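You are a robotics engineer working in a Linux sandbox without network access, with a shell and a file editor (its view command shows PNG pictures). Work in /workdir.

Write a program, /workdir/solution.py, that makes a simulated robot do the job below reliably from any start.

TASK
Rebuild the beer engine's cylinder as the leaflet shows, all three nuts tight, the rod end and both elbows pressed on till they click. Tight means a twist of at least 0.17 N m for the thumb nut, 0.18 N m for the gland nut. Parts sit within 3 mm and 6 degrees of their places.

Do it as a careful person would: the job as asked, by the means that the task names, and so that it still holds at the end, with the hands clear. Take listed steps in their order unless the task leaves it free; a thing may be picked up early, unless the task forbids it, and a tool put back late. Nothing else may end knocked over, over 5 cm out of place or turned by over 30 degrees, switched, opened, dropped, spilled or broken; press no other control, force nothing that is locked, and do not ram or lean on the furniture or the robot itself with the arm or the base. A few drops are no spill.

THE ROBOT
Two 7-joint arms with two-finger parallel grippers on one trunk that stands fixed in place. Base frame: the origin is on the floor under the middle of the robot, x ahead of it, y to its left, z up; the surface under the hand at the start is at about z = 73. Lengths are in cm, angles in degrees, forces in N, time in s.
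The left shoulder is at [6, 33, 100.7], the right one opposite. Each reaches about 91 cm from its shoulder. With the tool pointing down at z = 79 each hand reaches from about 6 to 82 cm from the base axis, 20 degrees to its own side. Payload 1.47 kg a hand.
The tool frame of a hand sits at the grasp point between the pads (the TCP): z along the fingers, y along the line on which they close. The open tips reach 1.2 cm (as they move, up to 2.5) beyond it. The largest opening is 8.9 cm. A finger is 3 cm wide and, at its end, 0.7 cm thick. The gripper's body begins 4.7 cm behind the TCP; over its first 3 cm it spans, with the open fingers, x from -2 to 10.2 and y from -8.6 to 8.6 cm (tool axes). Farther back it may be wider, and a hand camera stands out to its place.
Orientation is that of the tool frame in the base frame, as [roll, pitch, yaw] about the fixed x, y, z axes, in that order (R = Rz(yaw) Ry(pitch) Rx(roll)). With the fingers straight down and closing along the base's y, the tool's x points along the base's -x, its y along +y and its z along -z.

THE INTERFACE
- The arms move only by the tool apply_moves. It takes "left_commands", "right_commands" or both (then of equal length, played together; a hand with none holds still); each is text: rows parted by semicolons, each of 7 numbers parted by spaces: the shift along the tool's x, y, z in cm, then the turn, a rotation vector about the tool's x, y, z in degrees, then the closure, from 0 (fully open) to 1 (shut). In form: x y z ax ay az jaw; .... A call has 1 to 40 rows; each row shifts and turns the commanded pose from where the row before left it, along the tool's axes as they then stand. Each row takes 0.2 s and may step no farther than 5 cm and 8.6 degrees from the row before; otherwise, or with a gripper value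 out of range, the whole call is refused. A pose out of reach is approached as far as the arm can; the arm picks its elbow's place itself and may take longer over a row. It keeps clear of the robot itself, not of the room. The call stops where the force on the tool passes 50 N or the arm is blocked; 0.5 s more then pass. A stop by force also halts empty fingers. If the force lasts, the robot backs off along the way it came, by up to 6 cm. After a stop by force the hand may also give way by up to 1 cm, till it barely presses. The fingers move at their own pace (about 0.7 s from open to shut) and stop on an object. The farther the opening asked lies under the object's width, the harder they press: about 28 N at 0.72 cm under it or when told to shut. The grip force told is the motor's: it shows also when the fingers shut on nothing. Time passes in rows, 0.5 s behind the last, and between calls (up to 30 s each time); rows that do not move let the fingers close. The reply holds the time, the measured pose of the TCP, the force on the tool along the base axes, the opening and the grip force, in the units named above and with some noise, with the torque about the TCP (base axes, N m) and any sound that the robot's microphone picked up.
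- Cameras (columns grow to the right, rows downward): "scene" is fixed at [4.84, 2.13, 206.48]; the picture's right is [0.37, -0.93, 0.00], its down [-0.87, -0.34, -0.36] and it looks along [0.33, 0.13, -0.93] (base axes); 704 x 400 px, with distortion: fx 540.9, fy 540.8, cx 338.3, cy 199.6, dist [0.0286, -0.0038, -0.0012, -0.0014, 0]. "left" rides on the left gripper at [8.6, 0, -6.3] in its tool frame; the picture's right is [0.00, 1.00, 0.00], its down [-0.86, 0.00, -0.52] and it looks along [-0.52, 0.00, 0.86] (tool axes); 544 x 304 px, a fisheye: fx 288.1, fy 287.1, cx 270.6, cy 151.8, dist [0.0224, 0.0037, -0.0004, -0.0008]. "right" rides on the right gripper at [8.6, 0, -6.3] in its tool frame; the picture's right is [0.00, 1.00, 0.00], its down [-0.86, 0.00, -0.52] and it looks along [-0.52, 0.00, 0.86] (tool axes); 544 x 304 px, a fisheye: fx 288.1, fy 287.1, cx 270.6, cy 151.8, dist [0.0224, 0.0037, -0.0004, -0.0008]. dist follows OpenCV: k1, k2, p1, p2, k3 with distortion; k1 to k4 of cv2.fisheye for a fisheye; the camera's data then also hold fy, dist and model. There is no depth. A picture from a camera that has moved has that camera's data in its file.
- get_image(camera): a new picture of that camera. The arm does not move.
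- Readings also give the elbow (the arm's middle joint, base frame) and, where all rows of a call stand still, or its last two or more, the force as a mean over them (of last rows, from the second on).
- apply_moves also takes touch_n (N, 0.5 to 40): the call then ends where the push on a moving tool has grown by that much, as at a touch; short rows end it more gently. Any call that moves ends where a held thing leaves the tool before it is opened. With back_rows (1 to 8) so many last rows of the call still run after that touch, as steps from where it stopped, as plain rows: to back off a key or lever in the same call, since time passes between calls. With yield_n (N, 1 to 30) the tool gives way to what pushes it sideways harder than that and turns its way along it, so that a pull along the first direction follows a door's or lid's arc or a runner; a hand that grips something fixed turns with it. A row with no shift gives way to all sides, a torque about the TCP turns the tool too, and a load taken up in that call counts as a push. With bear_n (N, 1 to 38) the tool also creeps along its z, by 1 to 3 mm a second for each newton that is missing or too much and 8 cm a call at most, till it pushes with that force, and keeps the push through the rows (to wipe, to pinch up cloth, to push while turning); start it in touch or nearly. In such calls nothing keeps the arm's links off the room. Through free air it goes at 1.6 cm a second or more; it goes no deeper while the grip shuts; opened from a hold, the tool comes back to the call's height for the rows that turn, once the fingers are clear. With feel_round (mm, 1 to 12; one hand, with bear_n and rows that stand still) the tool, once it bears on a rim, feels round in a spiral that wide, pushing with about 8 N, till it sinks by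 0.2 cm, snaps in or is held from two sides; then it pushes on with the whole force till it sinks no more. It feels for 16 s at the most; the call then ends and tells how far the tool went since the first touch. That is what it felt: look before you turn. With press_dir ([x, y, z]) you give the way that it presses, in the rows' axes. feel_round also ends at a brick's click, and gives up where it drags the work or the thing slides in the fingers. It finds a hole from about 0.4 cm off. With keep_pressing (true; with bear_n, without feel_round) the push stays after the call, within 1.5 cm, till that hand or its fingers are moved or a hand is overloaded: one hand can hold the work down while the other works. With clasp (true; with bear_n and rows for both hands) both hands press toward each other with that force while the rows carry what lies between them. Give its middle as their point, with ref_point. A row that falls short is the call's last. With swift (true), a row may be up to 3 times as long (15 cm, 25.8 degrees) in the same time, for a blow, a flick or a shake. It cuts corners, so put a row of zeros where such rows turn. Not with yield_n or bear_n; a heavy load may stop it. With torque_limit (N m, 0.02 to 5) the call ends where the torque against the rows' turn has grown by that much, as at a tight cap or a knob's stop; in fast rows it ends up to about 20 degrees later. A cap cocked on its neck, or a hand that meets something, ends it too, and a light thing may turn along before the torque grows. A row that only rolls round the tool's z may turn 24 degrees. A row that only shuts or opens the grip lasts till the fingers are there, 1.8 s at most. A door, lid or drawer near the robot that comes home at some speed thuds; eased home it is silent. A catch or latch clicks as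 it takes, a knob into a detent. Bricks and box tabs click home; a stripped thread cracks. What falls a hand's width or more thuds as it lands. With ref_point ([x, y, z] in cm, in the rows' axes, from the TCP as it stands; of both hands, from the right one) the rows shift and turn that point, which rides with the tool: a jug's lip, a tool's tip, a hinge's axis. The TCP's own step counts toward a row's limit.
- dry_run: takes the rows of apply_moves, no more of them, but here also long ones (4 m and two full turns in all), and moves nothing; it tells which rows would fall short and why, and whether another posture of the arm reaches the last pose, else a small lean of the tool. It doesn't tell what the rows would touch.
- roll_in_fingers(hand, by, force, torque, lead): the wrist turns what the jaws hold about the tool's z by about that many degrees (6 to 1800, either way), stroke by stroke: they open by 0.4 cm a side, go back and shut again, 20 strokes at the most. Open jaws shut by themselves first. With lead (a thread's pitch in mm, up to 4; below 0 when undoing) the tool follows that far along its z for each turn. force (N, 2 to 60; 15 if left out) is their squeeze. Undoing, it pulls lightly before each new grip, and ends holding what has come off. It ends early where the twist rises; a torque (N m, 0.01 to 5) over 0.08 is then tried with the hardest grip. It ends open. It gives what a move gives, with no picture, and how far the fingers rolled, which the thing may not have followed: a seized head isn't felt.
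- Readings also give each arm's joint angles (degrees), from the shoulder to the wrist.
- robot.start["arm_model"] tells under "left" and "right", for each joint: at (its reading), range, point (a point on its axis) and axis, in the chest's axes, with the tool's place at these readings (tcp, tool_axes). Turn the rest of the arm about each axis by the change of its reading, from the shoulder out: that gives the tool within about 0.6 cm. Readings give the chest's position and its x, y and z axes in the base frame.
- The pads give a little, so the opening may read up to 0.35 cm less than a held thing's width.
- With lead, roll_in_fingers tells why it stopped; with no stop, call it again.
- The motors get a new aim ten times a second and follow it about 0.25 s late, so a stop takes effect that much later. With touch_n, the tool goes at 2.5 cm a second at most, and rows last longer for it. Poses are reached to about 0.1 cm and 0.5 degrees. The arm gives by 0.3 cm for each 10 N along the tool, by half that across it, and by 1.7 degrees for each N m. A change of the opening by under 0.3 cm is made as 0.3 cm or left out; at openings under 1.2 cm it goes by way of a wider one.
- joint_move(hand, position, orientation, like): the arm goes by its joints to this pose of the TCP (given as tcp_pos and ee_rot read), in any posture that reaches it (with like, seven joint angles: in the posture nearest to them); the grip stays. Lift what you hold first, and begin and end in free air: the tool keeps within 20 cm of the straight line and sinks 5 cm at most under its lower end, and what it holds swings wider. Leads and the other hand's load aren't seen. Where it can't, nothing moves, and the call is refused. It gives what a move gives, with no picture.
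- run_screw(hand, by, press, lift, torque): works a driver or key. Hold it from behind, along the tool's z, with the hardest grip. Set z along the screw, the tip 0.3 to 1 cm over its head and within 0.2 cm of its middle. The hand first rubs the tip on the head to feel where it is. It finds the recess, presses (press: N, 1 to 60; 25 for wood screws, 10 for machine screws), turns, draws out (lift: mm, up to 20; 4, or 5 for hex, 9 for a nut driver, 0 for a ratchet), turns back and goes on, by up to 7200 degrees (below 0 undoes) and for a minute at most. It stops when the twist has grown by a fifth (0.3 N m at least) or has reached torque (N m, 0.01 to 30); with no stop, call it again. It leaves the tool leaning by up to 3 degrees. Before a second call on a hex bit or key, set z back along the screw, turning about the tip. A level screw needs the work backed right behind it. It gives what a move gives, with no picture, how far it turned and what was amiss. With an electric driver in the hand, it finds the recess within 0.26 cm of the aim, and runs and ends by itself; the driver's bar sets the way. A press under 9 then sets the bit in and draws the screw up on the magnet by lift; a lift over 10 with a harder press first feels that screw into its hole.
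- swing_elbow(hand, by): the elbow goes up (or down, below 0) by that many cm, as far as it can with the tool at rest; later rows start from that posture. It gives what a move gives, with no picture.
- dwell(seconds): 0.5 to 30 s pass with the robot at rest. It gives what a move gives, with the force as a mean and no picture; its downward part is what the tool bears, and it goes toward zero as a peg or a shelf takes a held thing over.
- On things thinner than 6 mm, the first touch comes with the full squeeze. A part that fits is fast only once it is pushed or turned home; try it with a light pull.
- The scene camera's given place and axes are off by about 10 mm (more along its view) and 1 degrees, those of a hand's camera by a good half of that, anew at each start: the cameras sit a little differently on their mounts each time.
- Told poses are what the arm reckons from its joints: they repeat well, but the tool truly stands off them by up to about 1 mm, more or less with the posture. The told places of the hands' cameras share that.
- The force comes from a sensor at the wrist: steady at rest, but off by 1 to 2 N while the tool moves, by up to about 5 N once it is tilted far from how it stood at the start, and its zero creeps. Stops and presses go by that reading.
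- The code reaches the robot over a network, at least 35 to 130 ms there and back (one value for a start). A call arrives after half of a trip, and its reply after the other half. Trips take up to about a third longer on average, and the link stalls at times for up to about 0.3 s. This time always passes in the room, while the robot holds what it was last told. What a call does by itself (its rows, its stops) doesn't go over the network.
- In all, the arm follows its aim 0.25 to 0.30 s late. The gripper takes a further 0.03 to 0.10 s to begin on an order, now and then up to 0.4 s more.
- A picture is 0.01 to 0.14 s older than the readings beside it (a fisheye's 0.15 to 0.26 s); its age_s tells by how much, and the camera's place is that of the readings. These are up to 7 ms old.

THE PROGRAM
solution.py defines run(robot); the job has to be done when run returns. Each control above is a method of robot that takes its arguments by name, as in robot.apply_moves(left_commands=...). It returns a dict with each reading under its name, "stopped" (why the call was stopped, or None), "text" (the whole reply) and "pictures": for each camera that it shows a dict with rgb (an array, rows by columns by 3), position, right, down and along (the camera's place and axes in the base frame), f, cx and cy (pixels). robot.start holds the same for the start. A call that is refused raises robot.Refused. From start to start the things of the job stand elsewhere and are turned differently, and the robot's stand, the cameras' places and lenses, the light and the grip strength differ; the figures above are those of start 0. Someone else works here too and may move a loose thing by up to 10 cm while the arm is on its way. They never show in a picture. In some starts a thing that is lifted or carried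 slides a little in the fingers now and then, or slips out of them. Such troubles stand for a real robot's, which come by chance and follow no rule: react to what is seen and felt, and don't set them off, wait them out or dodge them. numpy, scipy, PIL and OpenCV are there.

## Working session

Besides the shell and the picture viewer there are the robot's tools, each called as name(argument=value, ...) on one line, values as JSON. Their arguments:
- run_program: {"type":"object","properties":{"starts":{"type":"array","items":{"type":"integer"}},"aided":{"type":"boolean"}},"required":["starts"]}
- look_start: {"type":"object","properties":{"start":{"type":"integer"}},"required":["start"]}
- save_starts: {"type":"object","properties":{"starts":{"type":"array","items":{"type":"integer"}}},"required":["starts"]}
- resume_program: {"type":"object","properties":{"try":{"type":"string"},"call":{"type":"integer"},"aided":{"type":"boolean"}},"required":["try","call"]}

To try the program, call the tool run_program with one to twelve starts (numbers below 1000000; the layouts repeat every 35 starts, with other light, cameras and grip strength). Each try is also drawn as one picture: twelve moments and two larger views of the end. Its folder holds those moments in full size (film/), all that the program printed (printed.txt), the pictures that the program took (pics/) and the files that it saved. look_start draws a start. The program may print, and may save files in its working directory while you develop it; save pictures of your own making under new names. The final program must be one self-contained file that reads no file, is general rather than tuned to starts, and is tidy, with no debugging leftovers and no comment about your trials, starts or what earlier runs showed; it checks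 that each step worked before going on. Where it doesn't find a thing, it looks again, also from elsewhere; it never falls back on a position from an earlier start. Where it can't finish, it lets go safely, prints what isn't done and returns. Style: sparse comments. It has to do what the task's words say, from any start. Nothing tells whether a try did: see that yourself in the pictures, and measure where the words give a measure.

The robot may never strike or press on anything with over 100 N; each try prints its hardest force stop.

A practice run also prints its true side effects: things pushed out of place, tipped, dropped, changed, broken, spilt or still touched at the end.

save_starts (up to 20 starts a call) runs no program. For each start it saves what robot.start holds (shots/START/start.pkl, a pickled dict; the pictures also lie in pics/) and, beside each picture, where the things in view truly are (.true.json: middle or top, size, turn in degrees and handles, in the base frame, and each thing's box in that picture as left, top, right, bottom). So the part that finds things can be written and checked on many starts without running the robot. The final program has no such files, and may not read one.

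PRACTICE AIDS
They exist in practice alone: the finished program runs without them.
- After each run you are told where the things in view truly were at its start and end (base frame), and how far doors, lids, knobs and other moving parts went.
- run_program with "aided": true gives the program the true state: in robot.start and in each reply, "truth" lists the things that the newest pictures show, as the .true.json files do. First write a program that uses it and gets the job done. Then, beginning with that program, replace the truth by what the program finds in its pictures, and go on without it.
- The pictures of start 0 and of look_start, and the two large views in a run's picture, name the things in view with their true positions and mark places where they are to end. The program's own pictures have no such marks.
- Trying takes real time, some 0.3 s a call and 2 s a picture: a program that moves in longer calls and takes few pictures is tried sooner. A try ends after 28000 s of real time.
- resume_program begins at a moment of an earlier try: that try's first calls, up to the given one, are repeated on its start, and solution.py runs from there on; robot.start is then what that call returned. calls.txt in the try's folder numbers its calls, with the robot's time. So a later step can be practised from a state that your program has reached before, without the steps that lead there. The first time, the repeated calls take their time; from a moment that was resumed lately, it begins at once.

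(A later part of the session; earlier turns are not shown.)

```bash
cd /workdir && cat src/j_handle.py
```

```text
# ---------------------------------------------------------------- taking and seating parts

ROD_TIP = [Lathe([(17.5, 0.5), (20.82, 0.5), (PISTON_TALL, 0.33)], rims=[(20.82, 0.5), (PISTON_TALL, 0.33)])]
BARREL_MOUTH = [Lathe([(11.08, 2.69), (11.1, 2.69), (11.11, 2.41), (BARREL_TALL, 2.41)], [(11.1, 2.2), (BARREL_TALL, 2.2)],
                      rims=[(11.1, 2.69), (11.11, 2.41), (BARREL_TALL, 2.41), (BARREL_TALL, 2.2)])]
PISTON_HEAD = [Lathe([(0, 2.02), (2.65, 2.02), (2.66, 0.5), (4.5, 0.5)], rims=[(0, 2.02), (2.65, 2.02), (2.66, 0.5)])]
HARDEST = 40.0


class Handler(Planner):
    def screens(self, part, near=None):
        return screens_at(part.centre if near is None else near[:3, 3], [t for t in self.things if t is not part])

    def refit(self, part, shots, sure=1.0):
        """Corrects a loose part's pose from near; False if it is not there."""
        how = dict(reaches=(9, 7, 5, 4, 3, 2, 2, 1.5), screens=self.screens(part))
        if self.standing(part):
            fits = [judged_fit(shots, part, T, (0.1, 0.03, 1, 8), **how) for T in spout_ways(shots, part, part.pose)]
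            fit = max(fits, key=lambda f: f.merit)
        else:
            fit = resting_fit(shots, part, part.pose, **how)
        if fit.count < 15 or fit.merit < sure * part.faint:
            return False
        part.pose = fit.pose
        return True

    def standing(self, part):
        return part.name.endswith("elbow") and part.pose[2, 2] > 0.9

    def close_on(self, hand, part, grip, take):
        """Goes from the hovering pose to take and closes; False if the part is not between the fingers."""
        hand.go(take @ shift(z=-CLOSE))
        near = take @ shift(z=-0.6)
        reply = hand.follow(glide(hand.aim, near, step=0.4) + glide(near, take, step=0.15), still=1, touch_n=4)
        if not reply["stopped"] or hand.off(take)[0] < 0.25 + 0.15 * grip.grounded:
            if grip.grounded:
                hand.slide(-0.5 * UP, 0.07, touch_n=3)
                hand.slide(0.1 * UP, still=1)
            hand.jaws(grip.width - SQUEEZES.get(part.name, 0.9))
            least = max(grip.width - 0.35 - 0.25 * (part.name in SQUEEZES), 0.2)
            if least < hand.opening < grip.width + 0.3 and hand.reading("grasp_force") > 1:
                hand.way = grip
                hand.held, hand.grip, hand.clasp = part, inv(hand.pose) @ take @ inv(grip.pose), hand.opening
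                hand.grip[1, 3] = inv(grip.pose)[1, 3]
                part.pose = None
                return True
            hand.jaws(grip.gap)
        hand.go(take @ shift(z=-HOVER))
        return False

    def grasp(self, part, move):
        """Looks at the part from near, closes on it and lifts it a little; False if that came to nothing."""
        hand, grip = move.hand, move.grip
        hand.other.park()
        hand.jaws(grip.gap)
        hand.travel(move.take @ shift(z=-HOVER))
        take, shots, shaded, part.shaded = move.take, [], part.shaded, False
        for distance in (HOVER, CLOSE):
            if shots:
                hand.go(take @ shift(z=-distance), still=2)
            shots.append(hand.shoot())
            there = self.refit(part, shots[-1:]) and (len(shots) == 1 or self.refit(part, shots)) or shaded
            take = min((T @ grip.pose for T in part.variants(part.pose, 1)), key=lambda T: abs(T - move.take)[:3, :3].sum())
            if not there or norm(take[:3, 3] - move.take[:3, 3]) > 0.9 or between(take[:3, 1], move.take[:3, 1]) > 10:
                hand.go(move.take @ shift(z=-HOVER))
                if not there:
                    before = part.centre
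                    self.seek([part])
                    part.shaded = norm(part.centre - before) < 0.6
                return False
        part.tries.append(take)
        if not self.close_on(hand, part, grip, take):
            self.look_round(hand, part)
            return False
        hand.slide(3 * UP, still=2)
        hand.check_hold()
        if apart(hand.pose @ hand.grip, self.base.pose) < 8 and not self.draw_off(hand):
            raise Trouble(f"the {part.name} does not come free")
        if part.name in LONG:
            self.look_at_hold(hand, hand.shoot())
            hand.slide(max(BENCH + 3 - part.balls(hand.pose @ hand.grip)[:, 2].min(), 0) * UP)
        part.tries.clear()
        return True

    def look_round(self, hand, part):
        """Looks anew at the neighbours of a part, which the fingers may have pushed."""
        near = [p for p in self.parts if p.loose and p is not part and p.pose is not None and norm(p.centre - part.centre) < 5]
        shots = [hand.shoot()] if near else []
        for other in near:
            if not self.refit(other, shots, 1.7):
                self.seek([other])

    def pick_up(self, part, choose):
        """Takes a part by the move that choose gives, and returns that move; a cramped part gets room first."""
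        for _ in range(9):
            move = len(part.tries) < 4 and choose()
            if move and self.grasp(part, move):
                return move
            if not move and not (len(part.tries) < 4 and self.make_room(part, choose)):
                self.drag_clear(part)
        raise Trouble(f"the {part.name} could not be taken")

    def put_aside(self, part):
        move = self.pick_up(part, lambda: self.move_aside(part))
        self.bring(move)
        self.let_go(move)

    def make_room(self, part, choose):
        """Puts aside a neighbour that keeps the hands from a part, alone or with others; False if there is none."""
        near = sorted((p for p in self.parts if p.loose and p is not part and p.pose is not None
                       and apart(p.pose, part.pose) < 6 + 1.3 * p.skin[:, 2].max()), key=lambda p: apart(p.pose, part.pose))
        for group in [[p] for p in near[:3]] + [near] * (len(near) > 1):
            poses = [p.pose for p in group]
            for other in group:
                other.pose = None
            move = choose()
            for other, pose in zip(group, poses):
                other.pose = pose
            if move:
                way = [move.take, move.take @ shift(z=-HOVER)]
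                postures = move.hand.chain.solve(way)[0]
                group.sort(key=lambda p: move.hand.clearance(way, move.grip.gap, p.balls(), postures).min())
                for other in filter(self.move_aside, group):
                    self.put_aside(other)
                    return True
        return False

    @staticmethod
    def barrel_in_hand(shot, grip, pads):
        """How the barrel sits in the fingers, told by its near mouth, where the glass shows best."""
        view, along = inv(shot.place()) @ shot.tool, grip[:3, 2]

        def held(x):
            return frame(pads + (x[2], x[3], 0), turn((0, x[1], 0))) @ frame(-pads - x[0] * along) @ grip

        sight = Sight(shot, BARREL_MOUTH, lambda x: view @ held(x), clear=True, masked=False)
        sight.image = np.maximum(3 * (shot.smooth - cv2.GaussianBlur(shot.smooth, (0, 0), 8)) + 100, 0)
        fits = [Fit([sight], (slid, angle, 0, 0), (0.1, 2 * bool(angle), 0.07, 0.04), (3, 2, 1.5, 1.5))
                for slid in np.arange(0, 2.9, 0.15) for angle in range(-20, 21, 4)]
        fit = max((f for f in fits if not 0 < abs(f.x[1]) < 4.5),
                  key=lambda f: f.share - 0.3 * abs(f.x[2]) - 0.04 * (f.x[0] > 0.2) - 0.08 * bool(f.x[1]))
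        moved = fit.share > 0.5 and (fit.x[0] > 0.2 or fit.x[1])
        return held(fit.x * (1, 1, 1, 0)) if moved else grip

    def look_at_hold(self, hand, shot):
        """Corrects how the part sits in the fingers: it can slide and turn in the plane of the pads."""
        part, pads = hand.held, (tip_reach(hand.opening) - 0.7) * UP
        if part.name == "barrel" and carry(inv(hand.grip), pads)[2] > 8.5:
            hand.grip = self.barrel_in_hand(shot, hand.grip, pads)
            return

        down, view = unit(shot.tool[2, :3] * (-1, 0, -1)), inv(shot.place()) @ shot.tool
        ways = np.array([down, (0, 1, 0), np.cross(down, (0, 1, 0))])
        long, limp = part.name in LONG, part.name == "barrel seal"

        def held(x):
            return frame(pads + x[:3] @ ways, turn((x[5], x[3], 0))) @ frame(-pads) @ hand.grip @ spin(z=x[4])

        sight = part.sight(shot, lambda x: view @ held(x), self.screens(part, shot.tool))
        if part.name == "piston":
            sight.solids = PISTON_HEAD

        def fitted(far, angle, play, reaches, yaw=0):
            slide, across, tilt, roll = play
            fit = Fit([sight], (far, 0, 0, angle, yaw, 0), (slide, 0.02, across, tilt, 4 * (not part.round), roll), reaches)
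            fit.merit = fit.share * math.sqrt(0.1 + colour_match([shot], part, shot.tool @ held(fit.x)))
            fit.shows = fit.count > 20 and np.percentile(abs(sight.misses(fit.x) - sight.misses(0 * fit.x)), 85) > 4
            return fit

        kept = fitted(0, 0, (0.03, 0.03, 0.1 if long else 0.5, 0), (4, 3, 2, 2, 1.5))
        play = (0.3, 0.3, 5.4, 0) if limp else (1.5, 0.03, 0.1, 0.3) if long else (0.3, 0.04, 1.5, 0)
        slid = fitted(0, 0, play, (10, 8, 6, 4, 3, 2, 2, 1.5))
        if part.name == "top end" and slid.share < 0.65:
            slid = max((fitted(0, 0, play, (10, 8, 6, 4, 3, 2, 2, 1.5), yaw) for yaw in range(-24, 25, 3)), key=lambda f: f.share)
        best = slid if slid.share > kept.share + 0.12 and (limp or slid.shows) else kept
        if max(kept.share, slid.share) < 0.5:
            starts = product(np.arange(0, 3.1, 0.6), range(-24, 25, 3 if long else 12))
            fits = [fitted(far, angle, (0.3, 0.3, 5.4, 0.9), (8, 6, 4, 3, 2, 2, 1.5)) for far, angle in starts
                    if finger_depth(part.balls(held(np.r_[far, 0, 0, angle, 0, 0]))[:, :3], hand.opening - 1).min() < 0.05]
            near = [kept, slid] + [f for f in fits if not f.shows]
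            least = max(1.25 * max(f.merit for f in near) + 0.08, best.merit + 0.02)
            best = max([f for f in fits if f.count > 0.6 * best.count and f.merit > least], key=lambda f: f.merit, default=best)
        hand.grip = held(best.x)

    def look_at_seat(self, hand, shot, host):
        """The bottom end's frame as this hand now finds it, shifted to suit the thing that takes the part."""
        held = [(hand.held.solids, shot.tool @ hand.grip)] if hand.held and hand.held.name != "barrel" else []
        base, reaches = hand.base, (4, 3, 2, 2, 1.5)
        fit = level_fit([shot], BOTTOM_END, base, (0.1, 0.1, 0.04, 0.2), reaches, screens=held + self.screens(self.base))
        if fit.count > 60 and fit.share > 0.35:
            base = fit.pose
        hosts = [p for p in self.parts if p.name == "top end" and not p.loose and p is not host]
        for host in hosts * bool(shot.tool[2, 3] > BENCH + 16 and apart(shot.tool, base) < 14) + [host] * bool(host):
            solids = ROD_TIP if host.name == "piston" else host.solids
            fit = level_fit([shot], solids, base @ inv(self.base.pose) @ host.pose, (0.1, 0.1, 0.02, 0.3 * (not host.round)),
                            reaches, screens=held + self.screens(host))
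            if fit.count > 20 and fit.share > 0.35:
                base = fit.pose @ inv(host.pose) @ self.base.pose
        return base

    def lower(self, hand, goal, seat):
        """Lowers the part, slowly where it can catch, until it touches; gives the height left."""
        z, poses = hand.aim[2, 3] - goal[2, 3], []
        aside, top = (hand.aim - goal)[:3, 3] * (1, 1, 0), min(z, max(seat.catches, default=z) - 1.5)
        while z > seat.release - 0.12:
            z -= 0.1 if any(-0.15 < z - edge < 0.65 for edge in (*seat.catches, seat.release)) else 0.4
            poses.append(frame(z * UP + aside * ramp(z, top - 3, top)) @ goal)
        hand.follow(poses, still=2, touch_n=3)
        hand.check_hold()
        return hand.pose[2, 3] - goal[2, 3]

    def sidestep(self, hand, goal):
        """Bears lightly on the rim that a wide part has met and steps away from it; False if it bears all round."""
        for _ in range(6):
            if hand.push[2] < 4:
                hand.slide(-0.07 * UP, still=3)
        lever = 100 * np.cross(UP, hand.moment((hand.pose @ hand.grip)[:3, 3])) / max(hand.push[2], 1)
        if hand.push[2] < 4:
            return True
        if norm(lever) < 0.8:
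            return False
        goal[:3, 3] -= 0.13 * unit(lever)
        hand.go(above(goal, hand.aim[2, 3] - goal[2, 3] + 0.6), 0.3)
        hand.tare()
        return True

    def feel(self, hand, force=9):
        """Feels round for the hole on whose rim the part stands."""
        down = hand.pose[:3, :3].T @ -UP
        hand.play([hand.row()] * 2, bear_n=force, feel_round=3, press_dir=[round(float(v), 4) for v in down])
        hand.check_hold()

    def press(self, hand, home, limit=HARDEST, click=False):
        """Pushes straight down, giving way sideways, until the tool bears at the height home or it has clicked."""
        clicks, firm = self.clicks, 14
        for _ in range(50):
            push, left = hand.push, hand.pose[2, 3] - home
            if self.clicks > clicks or push[2] > limit or left < -0.5 or left < 0.1 and push[2] > firm and not click:
                break
            step = min(np.clip(left, 0.3, 0.5), 0.025 * (limit + 4 - push[2]), 6 / max(push[2], 1))
            if hand.slide((0.008 * push[0], 0.008 * push[1], -step), still=2, bound=True)["stopped"]:
                break
            if hand.pose[2, 3] - home < left - 0.12:
                firm = max(firm, hand.push[2] + 10)
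        left = hand.pose[2, 3] - home
        hand.relax()
        return self.clicks > clicks or left < (0.05 if click else 0.2)

    def bring(self, move):
        """Carries the held part over its seat, aims it and lowers it past all catches; gives the tool's seated pose."""
        hand, seat = move.hand, move.seat
        for attempt in range(3):
            over = above(hand.base @ move.end @ inv(hand.grip), seat.rise + 1)
            if attempt:
                hand.slide((over[2, 3] - hand.aim[2, 3]) * UP, still=2)
            else:
                hand.travel(over)
            hand.check_hold()
            shot = hand.shoot()
            self.look_at_hold(hand, shot)
            end = self.look_at_seat(hand, shot, seat.host) @ move.end
            over = above(end @ inv(hand.grip), seat.rise + 1)
            if np.greater(hand.off(over), (1.2, 5)).any():
                hand.travel(over)
                self.look_at_hold(hand, hand.shoot())
            goal = end @ inv(hand.grip)
            aside = np.zeros(3) if seat.aside is None else hand.base[:3, :3] @ seat.aside
            hand.settle(frame(aside + seat.rise * UP) @ goal)
            hand.tare()
            if seat.host is self.block and seat.catches:
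                # A slide along the line of sight is unsure, so the stem goes in as deep as the fingers allow.
                goal[2, 3] -= np.clip((goal - end @ hand.way.pose)[2, 3], 0, 0.55)
            if self.enter(hand, goal, seat):
< truncated lines 276-321 >
... != "top end" or abs(heading(D[:3, 0])) < 2.5 and D[2, 3] < seat.inside
        inside = level and square and norm(D[:2, 3]) < 0.5 and -1 < D[2, 3] < max(seat.catches, default=1)
        return D[2, 3] if inside else math.inf

    def deliver(self, part, seat):
        """Brings the part into its seat, by way of other places if need be; the hand still holds it."""
        part.seat, height = seat, self.height_in(part, seat)
        if height < math.inf:
            move, take = self.retake(part, seat)
            goal = above(take, -height)
            if height > 0.3 and not self.enter(move.hand, goal, seat):
                raise Trouble(f"the {part.name} does not go in")
            return move, goal
        for _ in range(7):
            move = self.pick_up(part, lambda: self.next_move(part, seat))
            goal = self.bring(move)
            if move.seat is seat:
                return move, goal
            self.let_go(move)
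        raise Trouble(f"the {part.name} gets no nearer to its seat")

    def look_near(self, hand, part, elsewhere=False):
        """A picture of a fitted part, from another pose if asked or if the present one shows too little of it."""
        hand.other.park()
        P = part.balls()[::1 + len(part.skin) // 60, :3]
        P = P[P[:, 2] > part.centre[2]]
        screens, eye = self.screens(part), carry(hand.pose, CAMERA)

        def shown(T):
            ray = carry(inv(T), part.centre) - CAMERA
            fair = norm(ray) < 32 and between(ray, (-0.52, 0, 0.86)) < 35 and norm(carry(T, CAMERA) - eye) >= 8 * elsewhere
            return fair * (1 - screened(screens, P, carry(T, CAMERA)).mean())

        enough = 0.85 if part.name.endswith("elbow") else 0.5
        if shown(hand.pose) < enough:
            yaws = lean_and_yaw(hand.pose)[1] + np.arange(-160, 181, 20)
            views = hand.viewpoints(part.centre, (17, 21, 27), yaws, (-30, -15, 0, 15, 30))
            views.sort(key=lambda v: v[0][0] / 8 + sum(hand.off(v[1])) / 100 - v[2] - 6 * min(shown(v[1]), enough + 0.1))
            for _, pose, _ in views[:3]:
                if shown(pose) > shown(hand.pose) and hand.plan(pose) is not None:
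                    hand.travel(pose)
                    break
        return hand.shoot()

    def look_at_rod(self):
        """Two pictures of the piston rod's tip and of the barrel under it, and the hand that took them."""
        tip = carry(self.base.pose, (0, 0, FLOOR + PISTON_TALL))
        hand = min(self.workers, key=lambda h: norm(h.pose[:3, 3] - tip))
        hand.other.park()
        shots, yaw = [], lean_and_yaw(hand.pose)[1]
        for _ in range(2):
            views = hand.viewpoints(tip, (13, 16), yaw + np.arange(-160, 181, 20), (-15, 0, 15))
            views.sort(key=lambda v: v[0][0] / 8 + abs(abs(v[0][1] - yaw) - 80 * len(shots)) / 60 - v[2])
            pose = next((pose for _, pose, _ in views[:5] if hand.plan(pose) is not None), None)
            if pose is not None:
                hand.travel(pose)
                shots, yaw = shots + [hand.shoot()], lean_and_yaw(pose)[1]
        if not shots:
            raise Trouble("no view of the piston rod")
        return hand, shots

    def rod_tip(self, piston):
        """Looks how the piston leans in the barrel; gives how far its rod's tip stands off the axis."""
        hand, shots = self.look_at_rod()

        def leaning(x):
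            return shift(z=FLOOR) @ frame(R=swing(UP, (x[0], x[1], PISTON_TALL)))

        sights = [Sight(s, ROD_TIP, lambda x, view=inv(s.place()) @ self.look_at_seat(hand, s, None): view @ leaning(x))
                  for s in shots]
        fits = [Fit(sights, x, (0.3, 0.3)) for x in product((0.01, -0.4, 0.4, -0.8, 0.8), repeat=2)]
        fit = max(fits, key=lambda f: f.share - 0.05 * norm(f.x))
        if fit.share < 0.35:
            raise Trouble("the piston rod is not to be seen")
        piston.pose = self.base.pose @ leaning(fit.x)
        return np.r_[fit.x, 0]

    def barrel_offset(self, barrel):
        """Looks how far the barrel stands off the axis."""
        hand, shots = self.look_at_rod()
        views = [inv(s.place()) @ self.look_at_seat(hand, s, None) for s in shots]
        nominal = inv(self.base.pose) @ barrel.pose
        sights = [barrel.sight(s, lambda x, view=view: view @ shift(*x) @ nominal) for s, view in zip(shots, views)]
        fits = [Fit(sights, x, (0.15, 0.15), (3, 2, 2, 1.5), (0, 0)) for x in product((0, -0.15, 0.15), repeat=2)]
        fit = max(fits, key=lambda f: f.share - 0.1 * norm(f.x))
        return np.clip(fit.x, -0.2, 0.2) * (fit.share > 0.35)

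    def misfit(self, hand, part, shots, heights=(0,), play=0.05):
        """How a part near its seat differs from its pose; None if the shots do not show it."""
        pose = self.look_at_seat(hand, shots[-1], None) @ inv(self.base.pose) @ part.pose
        starts = [above(pose, z) for z in heights]
        if self.standing(part):
            starts = [T for start in starts for T in spout_ways(shots, part, start)]
        if part.name == "barrel seal" and len(starts) > 1:
            starts += [pose @ spin(z=way) @ shift(0.025 * tilt, 0, 0.4) @ spin(y=tilt) @ frame(-part.middle)
                       for way in range(0, 360, 30) for tilt in (10, 20, 30, 42)]
        if part.name == "top end" and len(starts) > 1:
            starts += [above(pose, 2.6) @ spin(z=yaw) for yaw in range(0, 360, 8)]

        def best_of(starts):
            fits = [judged_fit(shots, part, T, (play, 0.4, 3, 8), reaches=(8, 6, 4, 3, 2, 2, 1.5), screens=self.screens(part))
                    for T in starts]
            return max(fits, key=lambda f: f.merit * min(f.count, 40) - 0.3 * abs(f.pose[2, 3] - pose[2, 3]))

        fit = best_of(starts)
        if len(shots) > 1 and fit.merit < 0.45 and part.name not in LONG:
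            cocked = best_of([fit.pose @ frame(part.middle, turn(turn((0, 0, way))[:, 0] * tilt)) @ frame(-part.middle)
                              for way in range(0, 360, 45) for tilt in (12, 24)])
            fit = cocked if cocked.merit > max(fit.merit + 0.15, 0.45) else fit
        return inv(pose) @ fit.pose if fit.merit > part.faint * (1 if len(shots) > 1 else 1.3) and fit.count > 15 else None

    def locate(self, hand, part):
        """Looks from two sides for a part all along the way into its seat; gives how it differs from its pose."""
        shots = [self.look_near(hand, part, True) for _ in range(2)]
        off = self.misfit(hand, part, shots, np.arange(0, part.seat.rise + 0.5, 0.6), 0.3)
        part.lost = off is None
        if part.lost:
            raise Trouble(f"the {part.name} is not on its seat")
        return off

    def check(self, hand, part, play=0.25):
        """Looks whether the part sits as its pose says; gives how it differs from that."""
        def good(off):
            return off is not None and abs(off[2, 3]) < play and norm(off[:2, 3]) < 0.3 and between(off[:3, 2], UP) < 5 + 8 * play

        off = self.misfit(hand, part, [self.look_near(hand, part)])
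        if not good(off):
            off = self.locate(hand, part)
        if not good(off):
            part.pose = part.pose @ off
            raise Trouble(f"the {part.name} does not sit right")
        return off

    def touch(self, part, opening, top, onward=(0, 0, 0)):
        """Sets the finger tips on the point top of a part, with room to open and go onward; gives the hand and its pose."""
        choices = []
        for hand, pitch in product(self.workers, (0, 15, -15, 30, -34, 40, 50, 66)):
            point = carry(inv(self.base.pose), top)
            tools = [hand.base @ Grip(opening, point, yaw, pitch, (-1.4 * np.sign(pitch), 0)).pose for yaw in range(0, 360, 15)]
            scores = np.minimum(self.approaches(hand, part, tools, opening),
                                self.approaches(hand, part, frame(onward) @ tools, 1.3 * opening))
            own = part.balls(hand.base @ inv(self.base.pose) @ part.pose)
            scores -= [3 * ((finger_depth(carry(inv(T), own[:, :3]), opening) - own[:, 3]).min() < -0.15) for T in tools]
            choices.append((scores.max() - abs(pitch) / 45, hand, tools[scores.argmax()]))
        score, hand, tool = max(choices, key=lambda c: c[0])
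        if score < BARRED / 2:
            raise Trouble(f"no way to press the {part.name}")
        hand.other.park()
        hand.jaws(opening)
        hand.travel(above(tool, 1.8) @ shift(z=-HOVER))
        tool = self.look_at_seat(hand, hand.shoot(), None) @ inv(hand.base) @ tool
        hand.go(above(tool, 1.8), 1)
        hand.tare()
        hand.go(tool, 0.15, still=2, touch_n=3)
        return hand, tool

    def tamp(self, part, opening, top, height=0.0, click=False):
        """Presses a part home from some height with the finger tips; top is where its upper face lies."""
        hand, tool = self.touch(part, opening, carry(part.pose, (top + height) * UP), -height * UP)
        home = self.press(hand, tool[2, 3] - height, click=click)
        if opening:
            hand.slide(0.1 * UP)
            hand.jaws(max(1.3 * opening, hand.opening + 0.8))
        hand.go(above(tool, 1.8))
        hand.go(above(tool, 1.8) @ shift(z=-HOVER), still=2)
        return hand, home

    def drag_clear(self, part):
        """Draws a low part away from what is close by, with the finger tips bearing on it, and looks for it anew."""
        own, others = part.balls(), self.balls([part])
        others = others[(others[:, 2] > own[:, 2].min() + 0.25) & (cdist(others[:, :3], [part.centre])[:, 0] < 10)]
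        part.tries, part.lost = [], True

        def room(by):
            reach = 76 - min(norm((part.centre + by - h.chain.shoulder)[:2]) for h in self.workers)
            gap = cdist(own[:, :2] + by[:2], others[:, :2]).min(initial=2.5)
            return min(gap, reach, self.from_edge(own[:, :3] + by).min() - 0.5)

        def gain(way):
            return sum(room(t * way) / t for t in (0.5, 1, 2, 3))

        ways = [turn((0, 0, a))[:, 0] for a in range(0, 360, 10)]
        ways = [w for w in ways if room(2.5 * w) > min(room(0 * w) + 0.5, 2)]
        if np.ptp(own[:, 2]) > (3.4 if part.tilt > 45 else 2.7) or not ways:
            raise Trouble(f"no grip for the {part.name}")
        # A lying part only rolls when it is drawn across its axis, unless it is held down by its spout.
        hand = None
        if part.name.endswith("elbow") and part.tilt > 45 and part.pose[2, 0] > 0:
            way = max(ways, key=gain)
            with suppress(Trouble):
                hand, tool = self.touch(part, 0, carry(part.pose @ part.solids[1].at, 1.7 * UP) + 0.6 * UP, 2.5 * way)
        if hand is None:
            way = max(ways, key=lambda w: gain(w) + 1.5 * (w @ part.pose[:3, 2]) ** 4)
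            crest = own[own[:, 2] > own[:, 2].max() - 0.15, :3]
            hand, tool = self.touch(part, 0, crest.mean(0) if part.tilt > 45 else crest[(crest @ way).argmax()], 2.5 * way)
        down = (tool[:3, :3].T @ -UP).round(4).tolist()
        hand.follow([hand.aim] * 4 + glide(hand.aim, frame(2.5 * way) @ hand.aim, step=0.2), 1, bear_n=4, press_dir=down)
        hand.slide(2 * UP)
        hand.back_off()
        self.seek([part])

    def retake(self, part, seat):
        """Takes hold of a part that sits on its seat; gives the move and the tool's pose."""
        move = self.choose(part, seat)
        if move is None:
            part.lost = True
            raise Trouble(f"no grip for the {part.name}")
        pose = inv(self.base.pose) @ part.pose
        hand, place = move.hand, (above(move.end, pose[2, 3] - move.end[2, 3]) if part.round else pose) @ move.grip.pose
        hand.other.park()
        hand.jaws(move.grip.gap)
        hand.travel(hand.base @ place @ shift(z=-HOVER))
        take = self.look_at_seat(hand, hand.shoot(), None) @ place
        hand.tare()
        if not self.close_on(hand, part, move.grip, take):
            part.lost = True
            raise Trouble(f"the {part.name} is not on its seat")
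        return move, take

    def set_down(self, hand):
        """Puts what the hand holds on a free place."""
        part, best = hand.held, None
        poses = [spot @ T for spot in self.free_spots(part) for T in rests(part, 30)]
        seats = [Seat(poses)] if poses else []
        for seat in seats + ([self.holes(part)] if part.name.endswith("elbow") else []):
            score, end = self.seats(hand, part, hand.way, seat)
            if score > (BARRED / 2 if best is None else best.score):
                best = Move(score, hand, hand.way, None, seat, end)
        if best is None:
            raise Trouble(f"no place to put the {part.name} down")
        self.bring(best)
        self.let_go(best)

    def draw_off(self, hand):
        """Lifts what the hand holds straight up until it is clear of the cylinder; False if it does not come free."""
        hand.play([hand.row()] * 3)
        pose = hand.pose @ hand.grip
        balls = np.vstack([t.balls() for t in self.things if t.pose is not None and not t.loose and t is not self.leaflet])
        under = balls[cdist(balls[:, :2], pose[None, :2, 3])[:, 0] < np.hypot(*hand.held.skin[:, :2].T).max()]
        rise = max([BENCH + 1, *under[:, 2]]) + 1.5 - hand.held.balls(pose)[:, 2].min()
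        if hand.holds() and rise > 0 and hand.slide(rise * UP, still=2, touch_n=25)["stopped"]:
            hand.relax()
            return False
        # What sticks on the piston rod takes the piston along, which is felt only sideways.
        on_rod = apart(pose, self.base.pose) < 1.5 and pose[2, 3] > BENCH + 15
        if on_rod and hand.holds() and hand.slide(1.5 * hand.pose[:3, 1], 0.2, still=2, touch_n=8)["stopped"]:
            hand.relax()
            if hand.holds():
                hand.slide(-(max(rise, 0) + 2) * UP, 0.2, still=2, touch_n=12)
                hand.relax()
            return False
        return hand.holds()

    def empty(self, hand):
        """Sets down what the hand holds, or notes that it has gone."""
        if hand.held and self.draw_off(hand):
            self.set_down(hand)
        if hand.held:
            part, hand.held = hand.held, None
            part.pose, part.lost = frame((*(hand.pose @ hand.grip)[:2, 3], BENCH)), True
            hand.jaws(max(hand.way.gap, hand.opening))
            hand.slide(hand.pose[:3, 2] * -3, 1, still=2, touch_n=10)

    def recover(self):
        """Empties the hands after a mishap, and looks for what is lost."""
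        for hand in self.hands:
            self.empty(hand)
        for part in (p for p in self.parts if p.lost and p.seat and p.pose is not None):
            seated = self.base.pose @ part.seat.poses[0]
            if apart(part.pose, seated) < 6:
                part.pose = seated
                with suppress(Trouble):
                    part.pose = seated @ self.locate(min(self.workers, key=lambda h: apart(h.pose, seated)), part)
        self.seek([p for p in self.parts if p.lost])
```

```bash
cd /workdir && cat src/i_plan.py && sed -n 274,324p src/j_handle.py
```

```text
# ---------------------------------------------------------------- choosing hand, grip and way

BARRED = -99.0
DROPS = {"thumb nut": (0, 0.6), "gland nut": (0, 0.6), "rod seal": (0.6, 1.3), "inlet valve": (0.3,),
         "inlet elbow": (0, 0.5, 1), "outlet elbow": (0, 0.5, 1)}


def alike(poses, T):
    return (abs(poses - T)[..., :3, :] @ (1, 1, 1, 0.15)).sum(-1) < 1.2


class Planner(Cell):
    def rate(self, hand, ways, opening, balls):
        """Scores ways (lists of tool poses) by the arm's ease and by the room round the hand."""
        ways = np.array(ways)
        scores = np.full(len(ways), BARRED)
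        tips = ways[..., 2, 3] + ways[..., 2, 2] * tip_reach(opening)
        lowest = (tips - 1.5 * abs(ways[..., 2, 0]) - opening / 2 * abs(ways[..., 2, 1])).min(1)
        near = balls[(np.linalg.norm(balls[:, :2] - ways[0, 0, :2, 3], axis=1) < 28) | (balls[:, 2] > BENCH + 8)]
        near = np.vstack([near, hand.other.column()])
        fair = (lowest > BENCH - 0.1) & (ways[:, 0, 2, 2] < 0.1)
        for T in hand.missed:
            fair &= ~alike(ways, T).any(1)
        tried = np.flatnonzero(fair)
        tried = tried[hand.clearance(ways[tried, 0], opening, near) > 0.08]
        if not len(tried):
            return scores
        q, short = hand.chain.solve(ways[tried].reshape(-1, 4, 4))
        eases = hand.chain.ease(q, short).reshape(len(tried), -1).min(1)
        for i, ease, postures in zip(tried, eases, q.reshape(len(tried), -1, 7)):
            if ease > 0 and np.ptp(postures[:, 6]) < 200:
                room = hand.clearance(ways[i], opening, near, postures).min()
                if room > 0.08:
                    scores[i] = min(ease, 1) + 1.2 * min(room, 0.8) + 0.1 * min(room, 2) - abs(postures[0, 6]) / 1000
        return scores - 2 * hand.glare

    def approaches(self, hand, part, tools, opening):
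        """Scores tool poses at a part; one that has been tried in vain counts for less."""
        ways = [[T, T @ shift(z=-2), T @ shift(z=-4.5), T @ shift(z=-HOVER), above(T, 3)] for T in tools]
        scores = self.rate(hand, ways, opening, self.balls([part]))
        return scores - 0.6 * sum(alike(np.array(tools), T) for T in part.tries)

    def takes(self, hand, part, grip, poses):
        """For each pose of the part, the score of taking it with this grip and the tool's best pose."""
        tools = np.array([part.variants(pose) for pose in poses]) @ grip.pose
        scores = self.approaches(hand, part, tools.reshape(-1, 4, 4), grip.gap).reshape(len(poses), -1)
        return scores.max(1), tools[np.arange(len(poses)), scores.argmax(1)]

    def seats(self, hand, part, grip, seat):
        """The score of seating the part with this grip, and the best of the seat's poses."""
        if not seat.allows(grip):
            return BARRED, None
        options = [(T, worth) for pose, worth in zip(seat.poses, seat.worth) if worth > BARRED / 2
                   for T in part.variants(pose)]
        heights = np.linspace(seat.release, seat.rise + 1, 2 + int((seat.rise - seat.release) / 2.5))
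        ways = []
        for T, _ in options:
            T = hand.base @ T
            way = [above(T @ spin(z=roll) @ grip.pose, seat.release) for roll in seat.rolls]
            ways.append(way + [above(T @ grip.pose, z) for z in heights] + [way[0] @ shift(z=-HOVER)])
        scores = self.rate(hand, ways, grip.slack, self.balls([part])) + [worth for _, worth in options]
        return scores.max(), options[scores.argmax()][0]

    def choose(self, part, seat, more=()):
        """The best single move that brings the part to the seat."""
        best = None
        for grip in sorted([*grips(part), *more], key=lambda g: g.cost):
            if best is not None and best.score > 4.3 + seat.worth.max() - grip.cost:
                break
            for hand in self.workers if seat.allows(grip) else ():
                taking, take = self.takes(hand, part, grip, [part.pose])
                if taking[0] > BARRED / 2:
                    seating, end = self.seats(hand, part, grip, seat)
                    score = taking[0] + seating - grip.cost
                    if score > (BARRED / 2 if best is None else best.score):
                        best = Move(score, hand, grip, take[0], seat, end)
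        return best

    def ends(self, part, seat, among=None):
        """The hands and grips that can seat the part, with their scores."""
        found = [(hand, grip, self.seats(hand, part, grip, seat)[0] - grip.cost)
                 for grip in (grips(part) if among is None else among) for hand in self.workers]
        return [f for f in found if f[2] > BARRED / 2]

    def stopover(self, part, seat, ends):
        """The seat, with each of its poses worth what the best move onward from it scores."""
        seat.worth = np.full(len(seat.poses), BARRED)
        for hand, grip, score in ends:
            seat.worth = np.maximum(seat.worth, self.takes(hand, part, grip, [hand.base @ T for T in seat.poses])[0] + score)
        return seat if seat.worth.max() > BARRED / 2 else None

    def holes(self, part):
        """The holes of the wooden block in which a part with a stem can stand to be gripped anew."""
        block = inv(self.base.pose) @ self.block.pose
        if part.name == "inlet valve":
            return Seat([block @ shift(z=BLOCK_TOP - 1.35)], release=1.9, host=self.block)
        poses = [block @ shift(0, y, BLOCK_TOP - STEM) @ spin(z=yaw)
                 for y in ((0,) if part.name == "inlet elbow" else (-6, 6)) for yaw in range(0, 360, 15)]
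        return Seat(poses, [STEM], release=0.6, host=self.block)

    def from_edge(self, P):
        """How far inside the bench's edge the points lie."""
        depth = cv2.distanceTransform(np.pad(self.top, 1), cv2.DIST_L2, 3) * self.plan.cell
        cells = ((P - self.plan.P[0, 0]) @ self.plan.origin[:3, :3]) / self.plan.cell + 1
        return sample(depth, cells[:, None, 1::-1])[:, 0]

    def free_spots(self, part, count=4):
        """Empty places on the bench, in the bottom end's frame, that the arms reach with ease."""
        P = self.plan.P[::10, ::10].reshape(-1, 3) * (1, 1, 0)
        inside, balls = self.from_edge(P), self.balls([part])[::3]
        room = cdist(P[:, :2], balls[:, :2]).min(1) - np.hypot(*part.skin[:, :2].T).max()
        far = np.array([np.linalg.norm(P[:, :2] - h.chain.shoulder[:2], axis=1) for h in self.workers])
        local = carry(inv(self.base.pose), P)
        score = np.minimum(room, 10) + np.minimum(inside, 10) / 2 - abs(far - 50).min(0) / 3 - np.maximum(far - 66, 0).max(0) / 2
        if part.pose is not None:
            score -= np.linalg.norm(P[:, :2] - part.centre[:2], axis=1) / 10
        score[(room < 3.5) | (inside < 3 + np.hypot(*part.skin[:, :2].T).max()) | (local[:, 0] > 12)] = BARRED
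        spots = []
        while len(spots) < count and score.max() > BARRED:
            spots.append(shift(*local[score.argmax(), :2]))
            score[np.linalg.norm(P - P[score.argmax()], axis=1) < 12] = BARRED
        return spots

    @staticmethod
    def bench_seat(poses, drop):
        def allows(grip):
            return any((T @ grip.pose)[2, 2] < -0.3 and grip.low(T) + drop > 0 for T in (poses[0], poses[-1]))

        return Seat(poses, release=drop, allows=allows)

    def stands(self, part, ends):
        """Places where a part can be put down the usual way up so that one of the ends can go on."""
        fallen = all(between(T[2, :3], part.pose[2, :3]) > 25 for T in rests(part, 360))
        seats = (self.bench_seat([spot @ T for T in rests(part, 30)], drop) for spot in self.free_spots(part)
                 for drop in (DROPS.get(part.name, (0,)) if fallen else (0,)))
        if fallen and part.name == "inlet valve":
            seats = [self.holes(part)]
        return filter(None, (self.stopover(part, seat, ends) for seat in seats))

    def other_grips(self, part):
        """The grips of a lying part that a hand can apply where it lies."""
        ways = lying_grips(part, part.pose, True) if part.tilt > 20 else []
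        ways += limb_grips(part) if part.name.endswith("elbow") else []
        return [grip for grip in ways
                if any(self.takes(hand, part, grip, [part.pose])[0][0] > BARRED / 2 for hand in self.workers)]

    def first_move(self, part, seats):
        more = self.other_grips(part)
        return next(filter(None, (self.choose(part, seat, more) for seat in seats)), None)

    def move_aside(self, part, ends=None):
        if ends is None:
            ends = [(hand, grip, -grip.cost) for grip in grips(part) for hand in self.workers]
        return self.first_move(part, self.stands(part, ends))

    def move_out(self, part):
        """A move that takes a part to an open place just as it lies."""
        balls = part.balls()
        rest = frame(-np.r_[part.centre[:2], (balls[:, 2] - balls[:, 3]).min()]) @ part.pose
        spots = [spot for spot in self.free_spots(part) if apart(self.base.pose @ spot, frame(part.centre)) > 6]
        yaws = self.chance.uniform(0, 360, (len(spots), 1)) + np.arange(0, 181, 30)
        return self.first_move(part, (self.bench_seat([spot @ spin(z=yaw) @ rest for yaw in row], 0.1)
                                      for spot, row in zip(spots, yaws)))

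    def move_halfway(self, part, ends):
        """A move that lays a fallen part on its side so that the next one can stand it up."""
        for tilt in (tilt for tilt in TUMBLES.get(part.name, ()) if 20 < tilt < 160):
            more, others = self.other_grips(part), self.balls([part])[::3, :3]
            sides = [T for T in rests(part, 30, True) if abs(between(T[:3, 2], UP) - tilt) < 1]
            ways, onward = sorted(lying_grips(part, sides[0], True), key=lambda g: (g.low(np.eye(4)) < -0.45, g.cost)), []
            for seat in islice(self.stands(part, ends), 2):
                onward += self.ends(part, seat, [g for g in ways if g.pitch < 80 and seat.allows(g)][:20])
            for spot in self.free_spots(part):
                poses = [spot @ T for T in sides if cdist(part.balls(self.base.pose @ spot @ T)[::3, :3], others).min() > 2]
                side = poses and self.stopover(part, self.bench_seat(poses, DROPS.get(part.name, (0,))[-1]), onward)
                move = side and self.choose(part, side, more)
                if move:
                    return move
        return None

    def next_move(self, part, seat):
        """The move to the seat, or else to a place from which the seat can be reached."""
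        if part.name.endswith("elbow") and part.pose[2, 2] < 0.9:
            seat = self.stopover(part, self.holes(part), self.ends(part, seat))
        if part.tilt > 120:
            part.flip()
        move = seat and self.choose(part, seat)
        if move or not seat:
            return move
        ends = self.ends(part, seat)
        move = self.move_aside(part, ends)
        if not move and 60 < part.tilt < 120 and part.flip():
            move = self.move_aside(part, ends)
        return move or self.move_halfway(part, ends) or self.move_out(part)

    def in_the_way(self, part):
        """Whether the part lies on a flat one, or could hardly be taken once the cylinder stands."""
        for flat in self.parts:
            if flat is not part and flat.name in ("barrel seal", "piston flap") and part.centre[2] > flat.centre[2]:
                if cdist(part.balls()[:, :2], flat.pose[None, :2, 3]).min() < flat.solids[0].outline[0, 1] - 0.1:
                    return True
        if part.name in ("inlet valve", "barrel", "piston"):
            return False
        self.tower.pose = self.base.pose
        more = lying_grips(part, part.pose) if abs(part.pose[2, 2]) < 0.6 else []
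        handy = any(self.takes(hand, part, grip, [part.pose])[0][0] > 0.9 for grip in grips(part) + more for hand in self.workers)
        self.tower.pose = None
        return not handy
                goal[2, 3] -= np.clip((goal - end @ hand.way.pose)[2, 3], 0, 0.55)
            if self.enter(hand, goal, seat):
                return goal
        raise Trouble(f"the {hand.held.name} does not go in")

    def enter(self, hand, goal, seat):
        """Lowers the part past all catches and feels for the way where it meets one; False if it stays out or tips."""
        wide, plate, met = hand.held.name in LONG, hand.held.name == "top end", []
        for _ in range(7 if wide else len(seat.catches) + 1):
            height = self.lower(hand, goal, seat)
            if height < seat.inside or hand.held.name == "piston flap":
                break
            if plate and met and height > met[-1] - 1:
                return False
            met.append(height)
            if wide and self.sidestep(hand, goal):
                continue
            if seat.force and height < min(seat.catches) + 0.2:
                self.press(hand, goal[2, 3] + seat.inside - 0.3, seat.force)
            if hand.pose[2, 3] - goal[2, 3] > max(height - 0.2, seat.inside):
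                self.feel(hand, seat.force or 9)
                hand.relax()
            if seat.aside is None or height < max(seat.catches) - 1.5:
                goal[:2, 3] = hand.pose[:2, 3]
            if hand.pose[2, 3] - goal[2, 3] > max(height - 0.15, seat.inside):
                return False
        if hand.pose[2, 3] - goal[2, 3] > seat.inside:
            return False
        if hand.pose[2, 3] - goal[2, 3] < -0.6:
            raise Trouble(f"the {hand.held.name} has given way in the fingers")
        before = hand.grip
        if met and hand.held.name != "barrel":
            self.look_at_hold(hand, hand.shoot())
        turned = norm(turn_of((inv(before) @ hand.grip)[:3, :3])) if plate else between(hand.grip[:3, 2], before[:3, 2])
        return turned < (3 if wide else 5 if plate else 20 if seat.host is self.block else 10)

    def let_go(self, move):
        """Opens the fingers and backs off; the part is taken to be on its seat."""
        hand = move.hand
        hand.held.pose, hand.held = self.base.pose @ move.end, None
        hand.jaws(move.grip.slack)
        hand.back_off()

    def height_in(self, part, seat):
        """How far above its seat a part stands that is on its way in; infinite for any other."""
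        D = inv(self.base.pose @ seat.poses[0]) @ part.pose
        level = between(D[:3, 2], UP) < {"barrel seal": 7, "rod seal": 35}.get(part.name, 14)
        square = part.name != "top end" or abs(heading(D[:3, 0])) < 2.5 and D[2, 3] < seat.inside
        inside = level and square and norm(D[:2, 3]) < 0.5 and -1 < D[2, 3] < max(seat.catches, default=1)
        return D[2, 3] if inside else math.inf
```

```bash
cd /workdir && cat src/l_job.py src/z_run.py && cat dev/build.sh && cat dev/v.py
```

```text
# ---------------------------------------------------------------- the job

BARREL_FOOT, UPPER_SEAL, TOP_FOOT = 3.27, 14.4, 15.12
BARREL_TOP, TOP_FACE, BOSS, ROD_TOP = 15.05, 16.45, 19.5, 24.2


def seat_at(z, edges=(), x=0.0, y=0.0, **how):
    """A seat for a part's foot at height z; edges are the heights of its foot at which it can catch."""
    return Seat([shift(x, y, z)], [edge - z for edge in edges], **how)


class Job(Handler):
    def loose(self, name):
        """The part of that name that lies handiest."""
        parts = [p for p in self.parts if p.name == name and p.loose]
        return min(parts, key=lambda p: (p.centre[2] < BENCH + 1.2, norm(p.centre - self.base.centre)))

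    def fitted(self, name):
        return next(p for p in self.parts if p.name == name and not p.loose)

    def put(self, part, seat):
        move, goal = self.deliver(part, seat)
        self.press(move.hand, goal[2, 3])
        self.let_go(move)
        self.check(move.hand, part)

    def lay(self, part, seat):
        """Lets a light part go over its seat, unless it lies there already."""
        if self.height_in(part, seat) < 1.2:
            part.pose, part.seat = self.base.pose @ seat.poses[0], seat
            return self.nearest(part.centre)
        move, _ = self.deliver(part, seat)
        move.hand.slide(0.12 * UP)
        self.let_go(move)
        return move.hand

    def clear_the_way(self):
        for part in 2 * sorted(self.parts, key=lambda p: -p.centre[2]):
            if self.in_the_way(part):
                with suppress(Trouble):
                    self.put_aside(part)
                self.recover()

    def seal(self, part, seat):
        self.check(self.lay(part, seat), part, 1.0)
        self.check(self.tamp(part, 4.5, 0.7)[0], part)

    def valve(self, part):
        self.put(part, seat_at(1.8, [FLOOR], force=24))

    def lower_seal(self, part):
        self.seal(part, seat_at(FLOOR, release=0.25, rise=2.0))

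    def barrel(self, part):
        self.put(part, seat_at(BARREL_FOOT, [FLOOR + 0.7], force=24, rise=2.8))

    def piston(self, part):
        move, goal = self.deliver(part, seat_at(FLOOR, [BARREL_TOP], rise=BARREL_TOP + 2.4 - FLOOR))
        hand = move.hand
        if hand.pose[2, 3] > goal[2, 3] + 0.3:
            self.look_at_hold(hand, hand.shoot())
            if apart(hand.pose @ hand.grip, hand.base) > 0.8:
                raise Trouble("the piston is not in the barrel")
            self.press(hand, (hand.base @ move.end @ inv(hand.grip))[2, 3], 25)
        self.let_go(move)
        self.check(hand, part, 0.5)

    def flap(self, part):
        seat = seat_at(6.0, [ROD_TOP], release=13.0, aside=self.rod_tip(self.fitted("piston")))
        self.check(self.lay(part, seat), part, 0.6)

    def upper_seal(self, part):
        x, y = self.barrel_offset(self.fitted("barrel"))
        self.seal(part, seat_at(UPPER_SEAL, [BARREL_TOP + 0.75], x, y, release=0.55, rise=ROD_TOP + 0.5 - UPPER_SEAL))

    def top_end(self, part):
        piston = self.fitted("piston")
        move, goal = self.deliver(part, seat_at(TOP_FOOT, [ROD_TOP, TIE_TOP], aside=self.rod_tip(piston)))
        piston.pose = self.base.pose @ shift(z=FLOOR)
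        self.press(move.hand, goal[2, 3], 25)
        if move.hand.pose[2, 3] > goal[2, 3] + 1.5:
            raise Trouble("the top end stands on the tie rods")
        self.let_go(move)
        self.check(move.hand, part, 0.3)

    def nut_seat(self, y, z):
        return seat_at(z, [TIE_TOP], y=y, rolls=(0, -42, -21, 21, 42), allows=lambda grip: abs(grip.pitch) <= 30)

    def screw_on(self, move, goal, lead, most):
        """Starts a nut on its thread, turns it by so many degrees at most and lets go; True if it came tight."""
        hand, part = move.hand, move.hand.held
        for _ in range(3):
            winder = Winder(move, goal, lead)
            hand.slide(-0.08 * UP)
            winder.tighten(400)
            if winder.caught():
                tight = winder.tighten(most)
                move.end = shift(z=-0.5) @ move.end
                self.let_go(move)
                self.check(hand, part, 0.3 if tight else 0.5)
                return tight
            winder.go_back(0)
            self.press(hand, hand.pose[2, 3] - 0.5, 8)
        raise Trouble(f"the {part.name} does not catch its thread")

    def thumb_nut(self, part, y, most):
        self.screw_on(*self.deliver(part, self.nut_seat(y, 17.05)), 0.1, most)

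    def first_nut(self, part):
        self.thumb_nut(part, TIE_APART, 1800)

    def second_nut(self, part):
        self.thumb_nut(part, -TIE_APART, 3400)

    def retighten(self, part):
        """Takes a thumb nut on its rod again and turns it tight; True if it was tight already."""
        pose = inv(self.base.pose) @ part.pose
        move, take = self.retake(part, self.nut_seat(pose[1, 3], pose[2, 3]))
        winder = Winder(move, take, 0.03)
        was_tight = winder.strain(TIGHT) > ENOUGH + 0.02
        tight = was_tight or winder.tighten(2600)
        self.let_go(move)
        if not tight:
            raise Trouble("a thumb nut does not come tight")
        return was_tight

    def tighten_both(self):
        """Each nut takes load off the other, so they are tightened by turns."""
        nuts = sorted((p for p in self.parts if p.name == "thumb nut"), key=lambda p: -carry(inv(self.base.pose), p.centre)[1])
        for nut in 2 * nuts:
            if self.retighten(nut):
                break

    def rod_seal(self, part):
        """The seal is carried lightly, so that it stays round, and held hard once it stands on the rod's tip."""
        seat = seat_at(BOSS - 0.4, [ROD_TOP], host=self.fitted("piston"))
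        seat.inside += 0.45
        hand, height = self.nearest(part.centre), self.height_in(part, seat)
        if height == math.inf:
            move, goal = self.deliver(part, seat)
            hand = move.hand
            hand.jaws(move.grip.width - 0.9)
            self.press(hand, goal[2, 3], 30)
            height = hand.pose[2, 3] - goal[2, 3]
            if height > seat.catches[0] - 0.4:
                raise Trouble("the rod seal has missed the rod")
            self.let_go(move)
        part.pose, part.seat = self.base.pose @ seat.poses[0], seat
        if height > 0.6:
            hand, _ = self.tamp(part, 1.25, 1.0, height)
        self.check(hand, part, 0.8)

    def gland_nut(self, part):
        seat = seat_at(18.9, [ROD_TOP - 1.5], host=self.fitted("piston"), rolls=(0, -70, -35, 35, 70), rise=5.9)
        move, goal = self.deliver(part, seat)
        self.press(move.hand, goal[2, 3], 25)
        if not self.screw_on(move, goal, 0.15, 3000):
            raise Trouble("the gland nut does not come tight")

    def click_home(self, part, top):
        for _ in range(2):
            hand, home = self.tamp(part, 0, top, click=True)
            if home:
                hand.jaws(3)
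                return hand
        raise Trouble(f"the {part.name} does not click")

    def aim_spout(self, hand, part, seat, play, within):
        """Turns a seated elbow until its spout points the right way."""
        for _ in range(4):
            yaw = heading(self.check(hand, part, play)[:3, 0])
            if abs(yaw) > within:
                yaw = heading(self.locate(hand, part)[:3, 0])
            if abs(yaw) < within:
                return
            part.pose = part.pose @ spin(z=yaw)
            move, take = self.retake(part, seat)
            hand, axis = move.hand, frame((take @ move.hand.grip)[:3, 3])
            hand.follow([axis @ spin(z=-a) @ inv(axis) @ hand.aim for a in np.linspace(0, yaw, 2 + int(abs(yaw) / 3))[1:]],
                        still=2, torque_limit=0.4)
            self.let_go(move)
        raise Trouble(f"the {part.name} points the wrong way")

    def elbow_seat(self, x, face, host=None):
        return seat_at(face - STEM + 0.05, [face], x=x, host=host, force=6, allows=lambda grip: grip.low(np.eye(4)) > STEM + 0.1)

    def elbow(self, part, x, face, host=None):
        seat = self.elbow_seat(x, face, host)
        move, goal = self.deliver(part, seat)
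        self.press(move.hand, goal[2, 3], 4)
        self.let_go(move)
        hand = move.hand
        if not self.clicks:
            self.aim_spout(hand, part, seat, 0.9, 2.2)
            hand = self.click_home(part, 3.29)
        self.aim_spout(hand, part, seat, 0.25, 3.5)

    def outlet_elbow(self, part):
        self.elbow(part, OUTLET_X, TOP_FACE, self.fitted("top end"))

    def inlet_elbow(self, part):
        self.elbow(part, INLET_X, SEAT)

    def rod_end(self, part):
        move, goal = self.deliver(part, seat_at(ROD_TOP - 1.2, [ROD_TOP], host=self.fitted("piston"), force=10))
        if not self.clicks:
            self.press(move.hand, goal[2, 3], 28, click=True)
        self.let_go(move)
        self.check(move.hand, part, 0.3 if self.clicks else 1.2)
        if not self.clicks:
            self.check(self.click_home(part, 3.6), part)

    def steps(self):
        return [(None, self.survey), (None, self.clear_the_way),
                ("inlet valve", self.valve), ("barrel seal", self.lower_seal), ("barrel", self.barrel),
                ("piston", self.piston), ("piston flap", self.flap), ("barrel seal", self.upper_seal),
                ("top end", self.top_end), ("thumb nut", self.first_nut), ("thumb nut", self.second_nut),
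                (None, self.tighten_both), ("rod seal", self.rod_seal), ("gland nut", self.gland_nut),
                ("inlet elbow", self.inlet_elbow), ("outlet elbow", self.outlet_elbow), ("rod end", self.rod_end)]

    def secure(self, part, step):
        """Fits a part again if a mishap has knocked it off its seat."""
        try:
            self.check(self.nearest(part.centre), part, 0.4)
        except Trouble:
            part.loose = True
            if not self.do(part.name, step):
                raise

    def do(self, name, step):
        """Does a step, and again after a mishap; False if it cannot be done."""
        parts, self.clicks = [self.loose(name)] if name else [], 0
        for attempt in range(9):
            try:
                self.recover()
                if attempt and name in ("barrel", "piston", "top end") and apart(parts[0].pose, self.base.pose) > 1.5:
                    self.secure(*self.latest)
                step(*parts)
            except Exception as trouble:
                print(f"{step.__name__}: {trouble}")
            else:
                for part in parts:
                    part.loose, self.latest = False, (part, step)
                return True
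        return False

    def withdraw(self):
        """Leaves the hands empty and clear of the work."""
        for hand in self.hands:
            with suppress(Trouble, self.robot.Refused):
                self.empty(hand)
            if hand.held:
                hand.slide((BENCH - hand.pose[2, 3]) * UP, touch_n=3)
                hand.held = None
                hand.jaws(hand.way.gap)
                hand.slide(hand.pose[:3, 2] * -HOVER, 1)
        for hand in self.hands:
            with suppress(Trouble, self.robot.Refused):
                hand.park()


def run(robot):
    job = Job(robot)
    steps = job.steps()
    while steps and job.do(*steps[0]):
        steps.pop(0)
    job.withdraw()
    print("Not done: " + ", ".join(step.__name__ for _, step in steps) if steps else "The cylinder is rebuilt.")
#!/bin/bash
# build.sh [final | state.pkl]; env: MAIN, STOP, DROP
cd /workdir
if [ "$1" = final ]; then cat src/[a-z]_*.py > solution.py; else
  cat src/[a-y]_*.py ${MAIN:-dev/m2.py} dev/logger.py > solution.py
  echo "STOP = ${STOP:-None}; DROP = ${DROP:-None}" >> solution.py
  python3 -c "
import sys,zlib,base64,pickle
f='$1'
print('STATE =',repr(base64.b64encode(zlib.compress(open(f,'rb').read())).decode() if f else None))
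if f: print('resume at call',pickle.load(open(f,'rb'))['n'],file=sys.stderr)" >> solution.py
fi
python3 -m py_compile solution.py && wc -l solution.py
import sys; sys.path.insert(0,'/workdir/dev')
from dv import *
exec(sys.argv[1])
```

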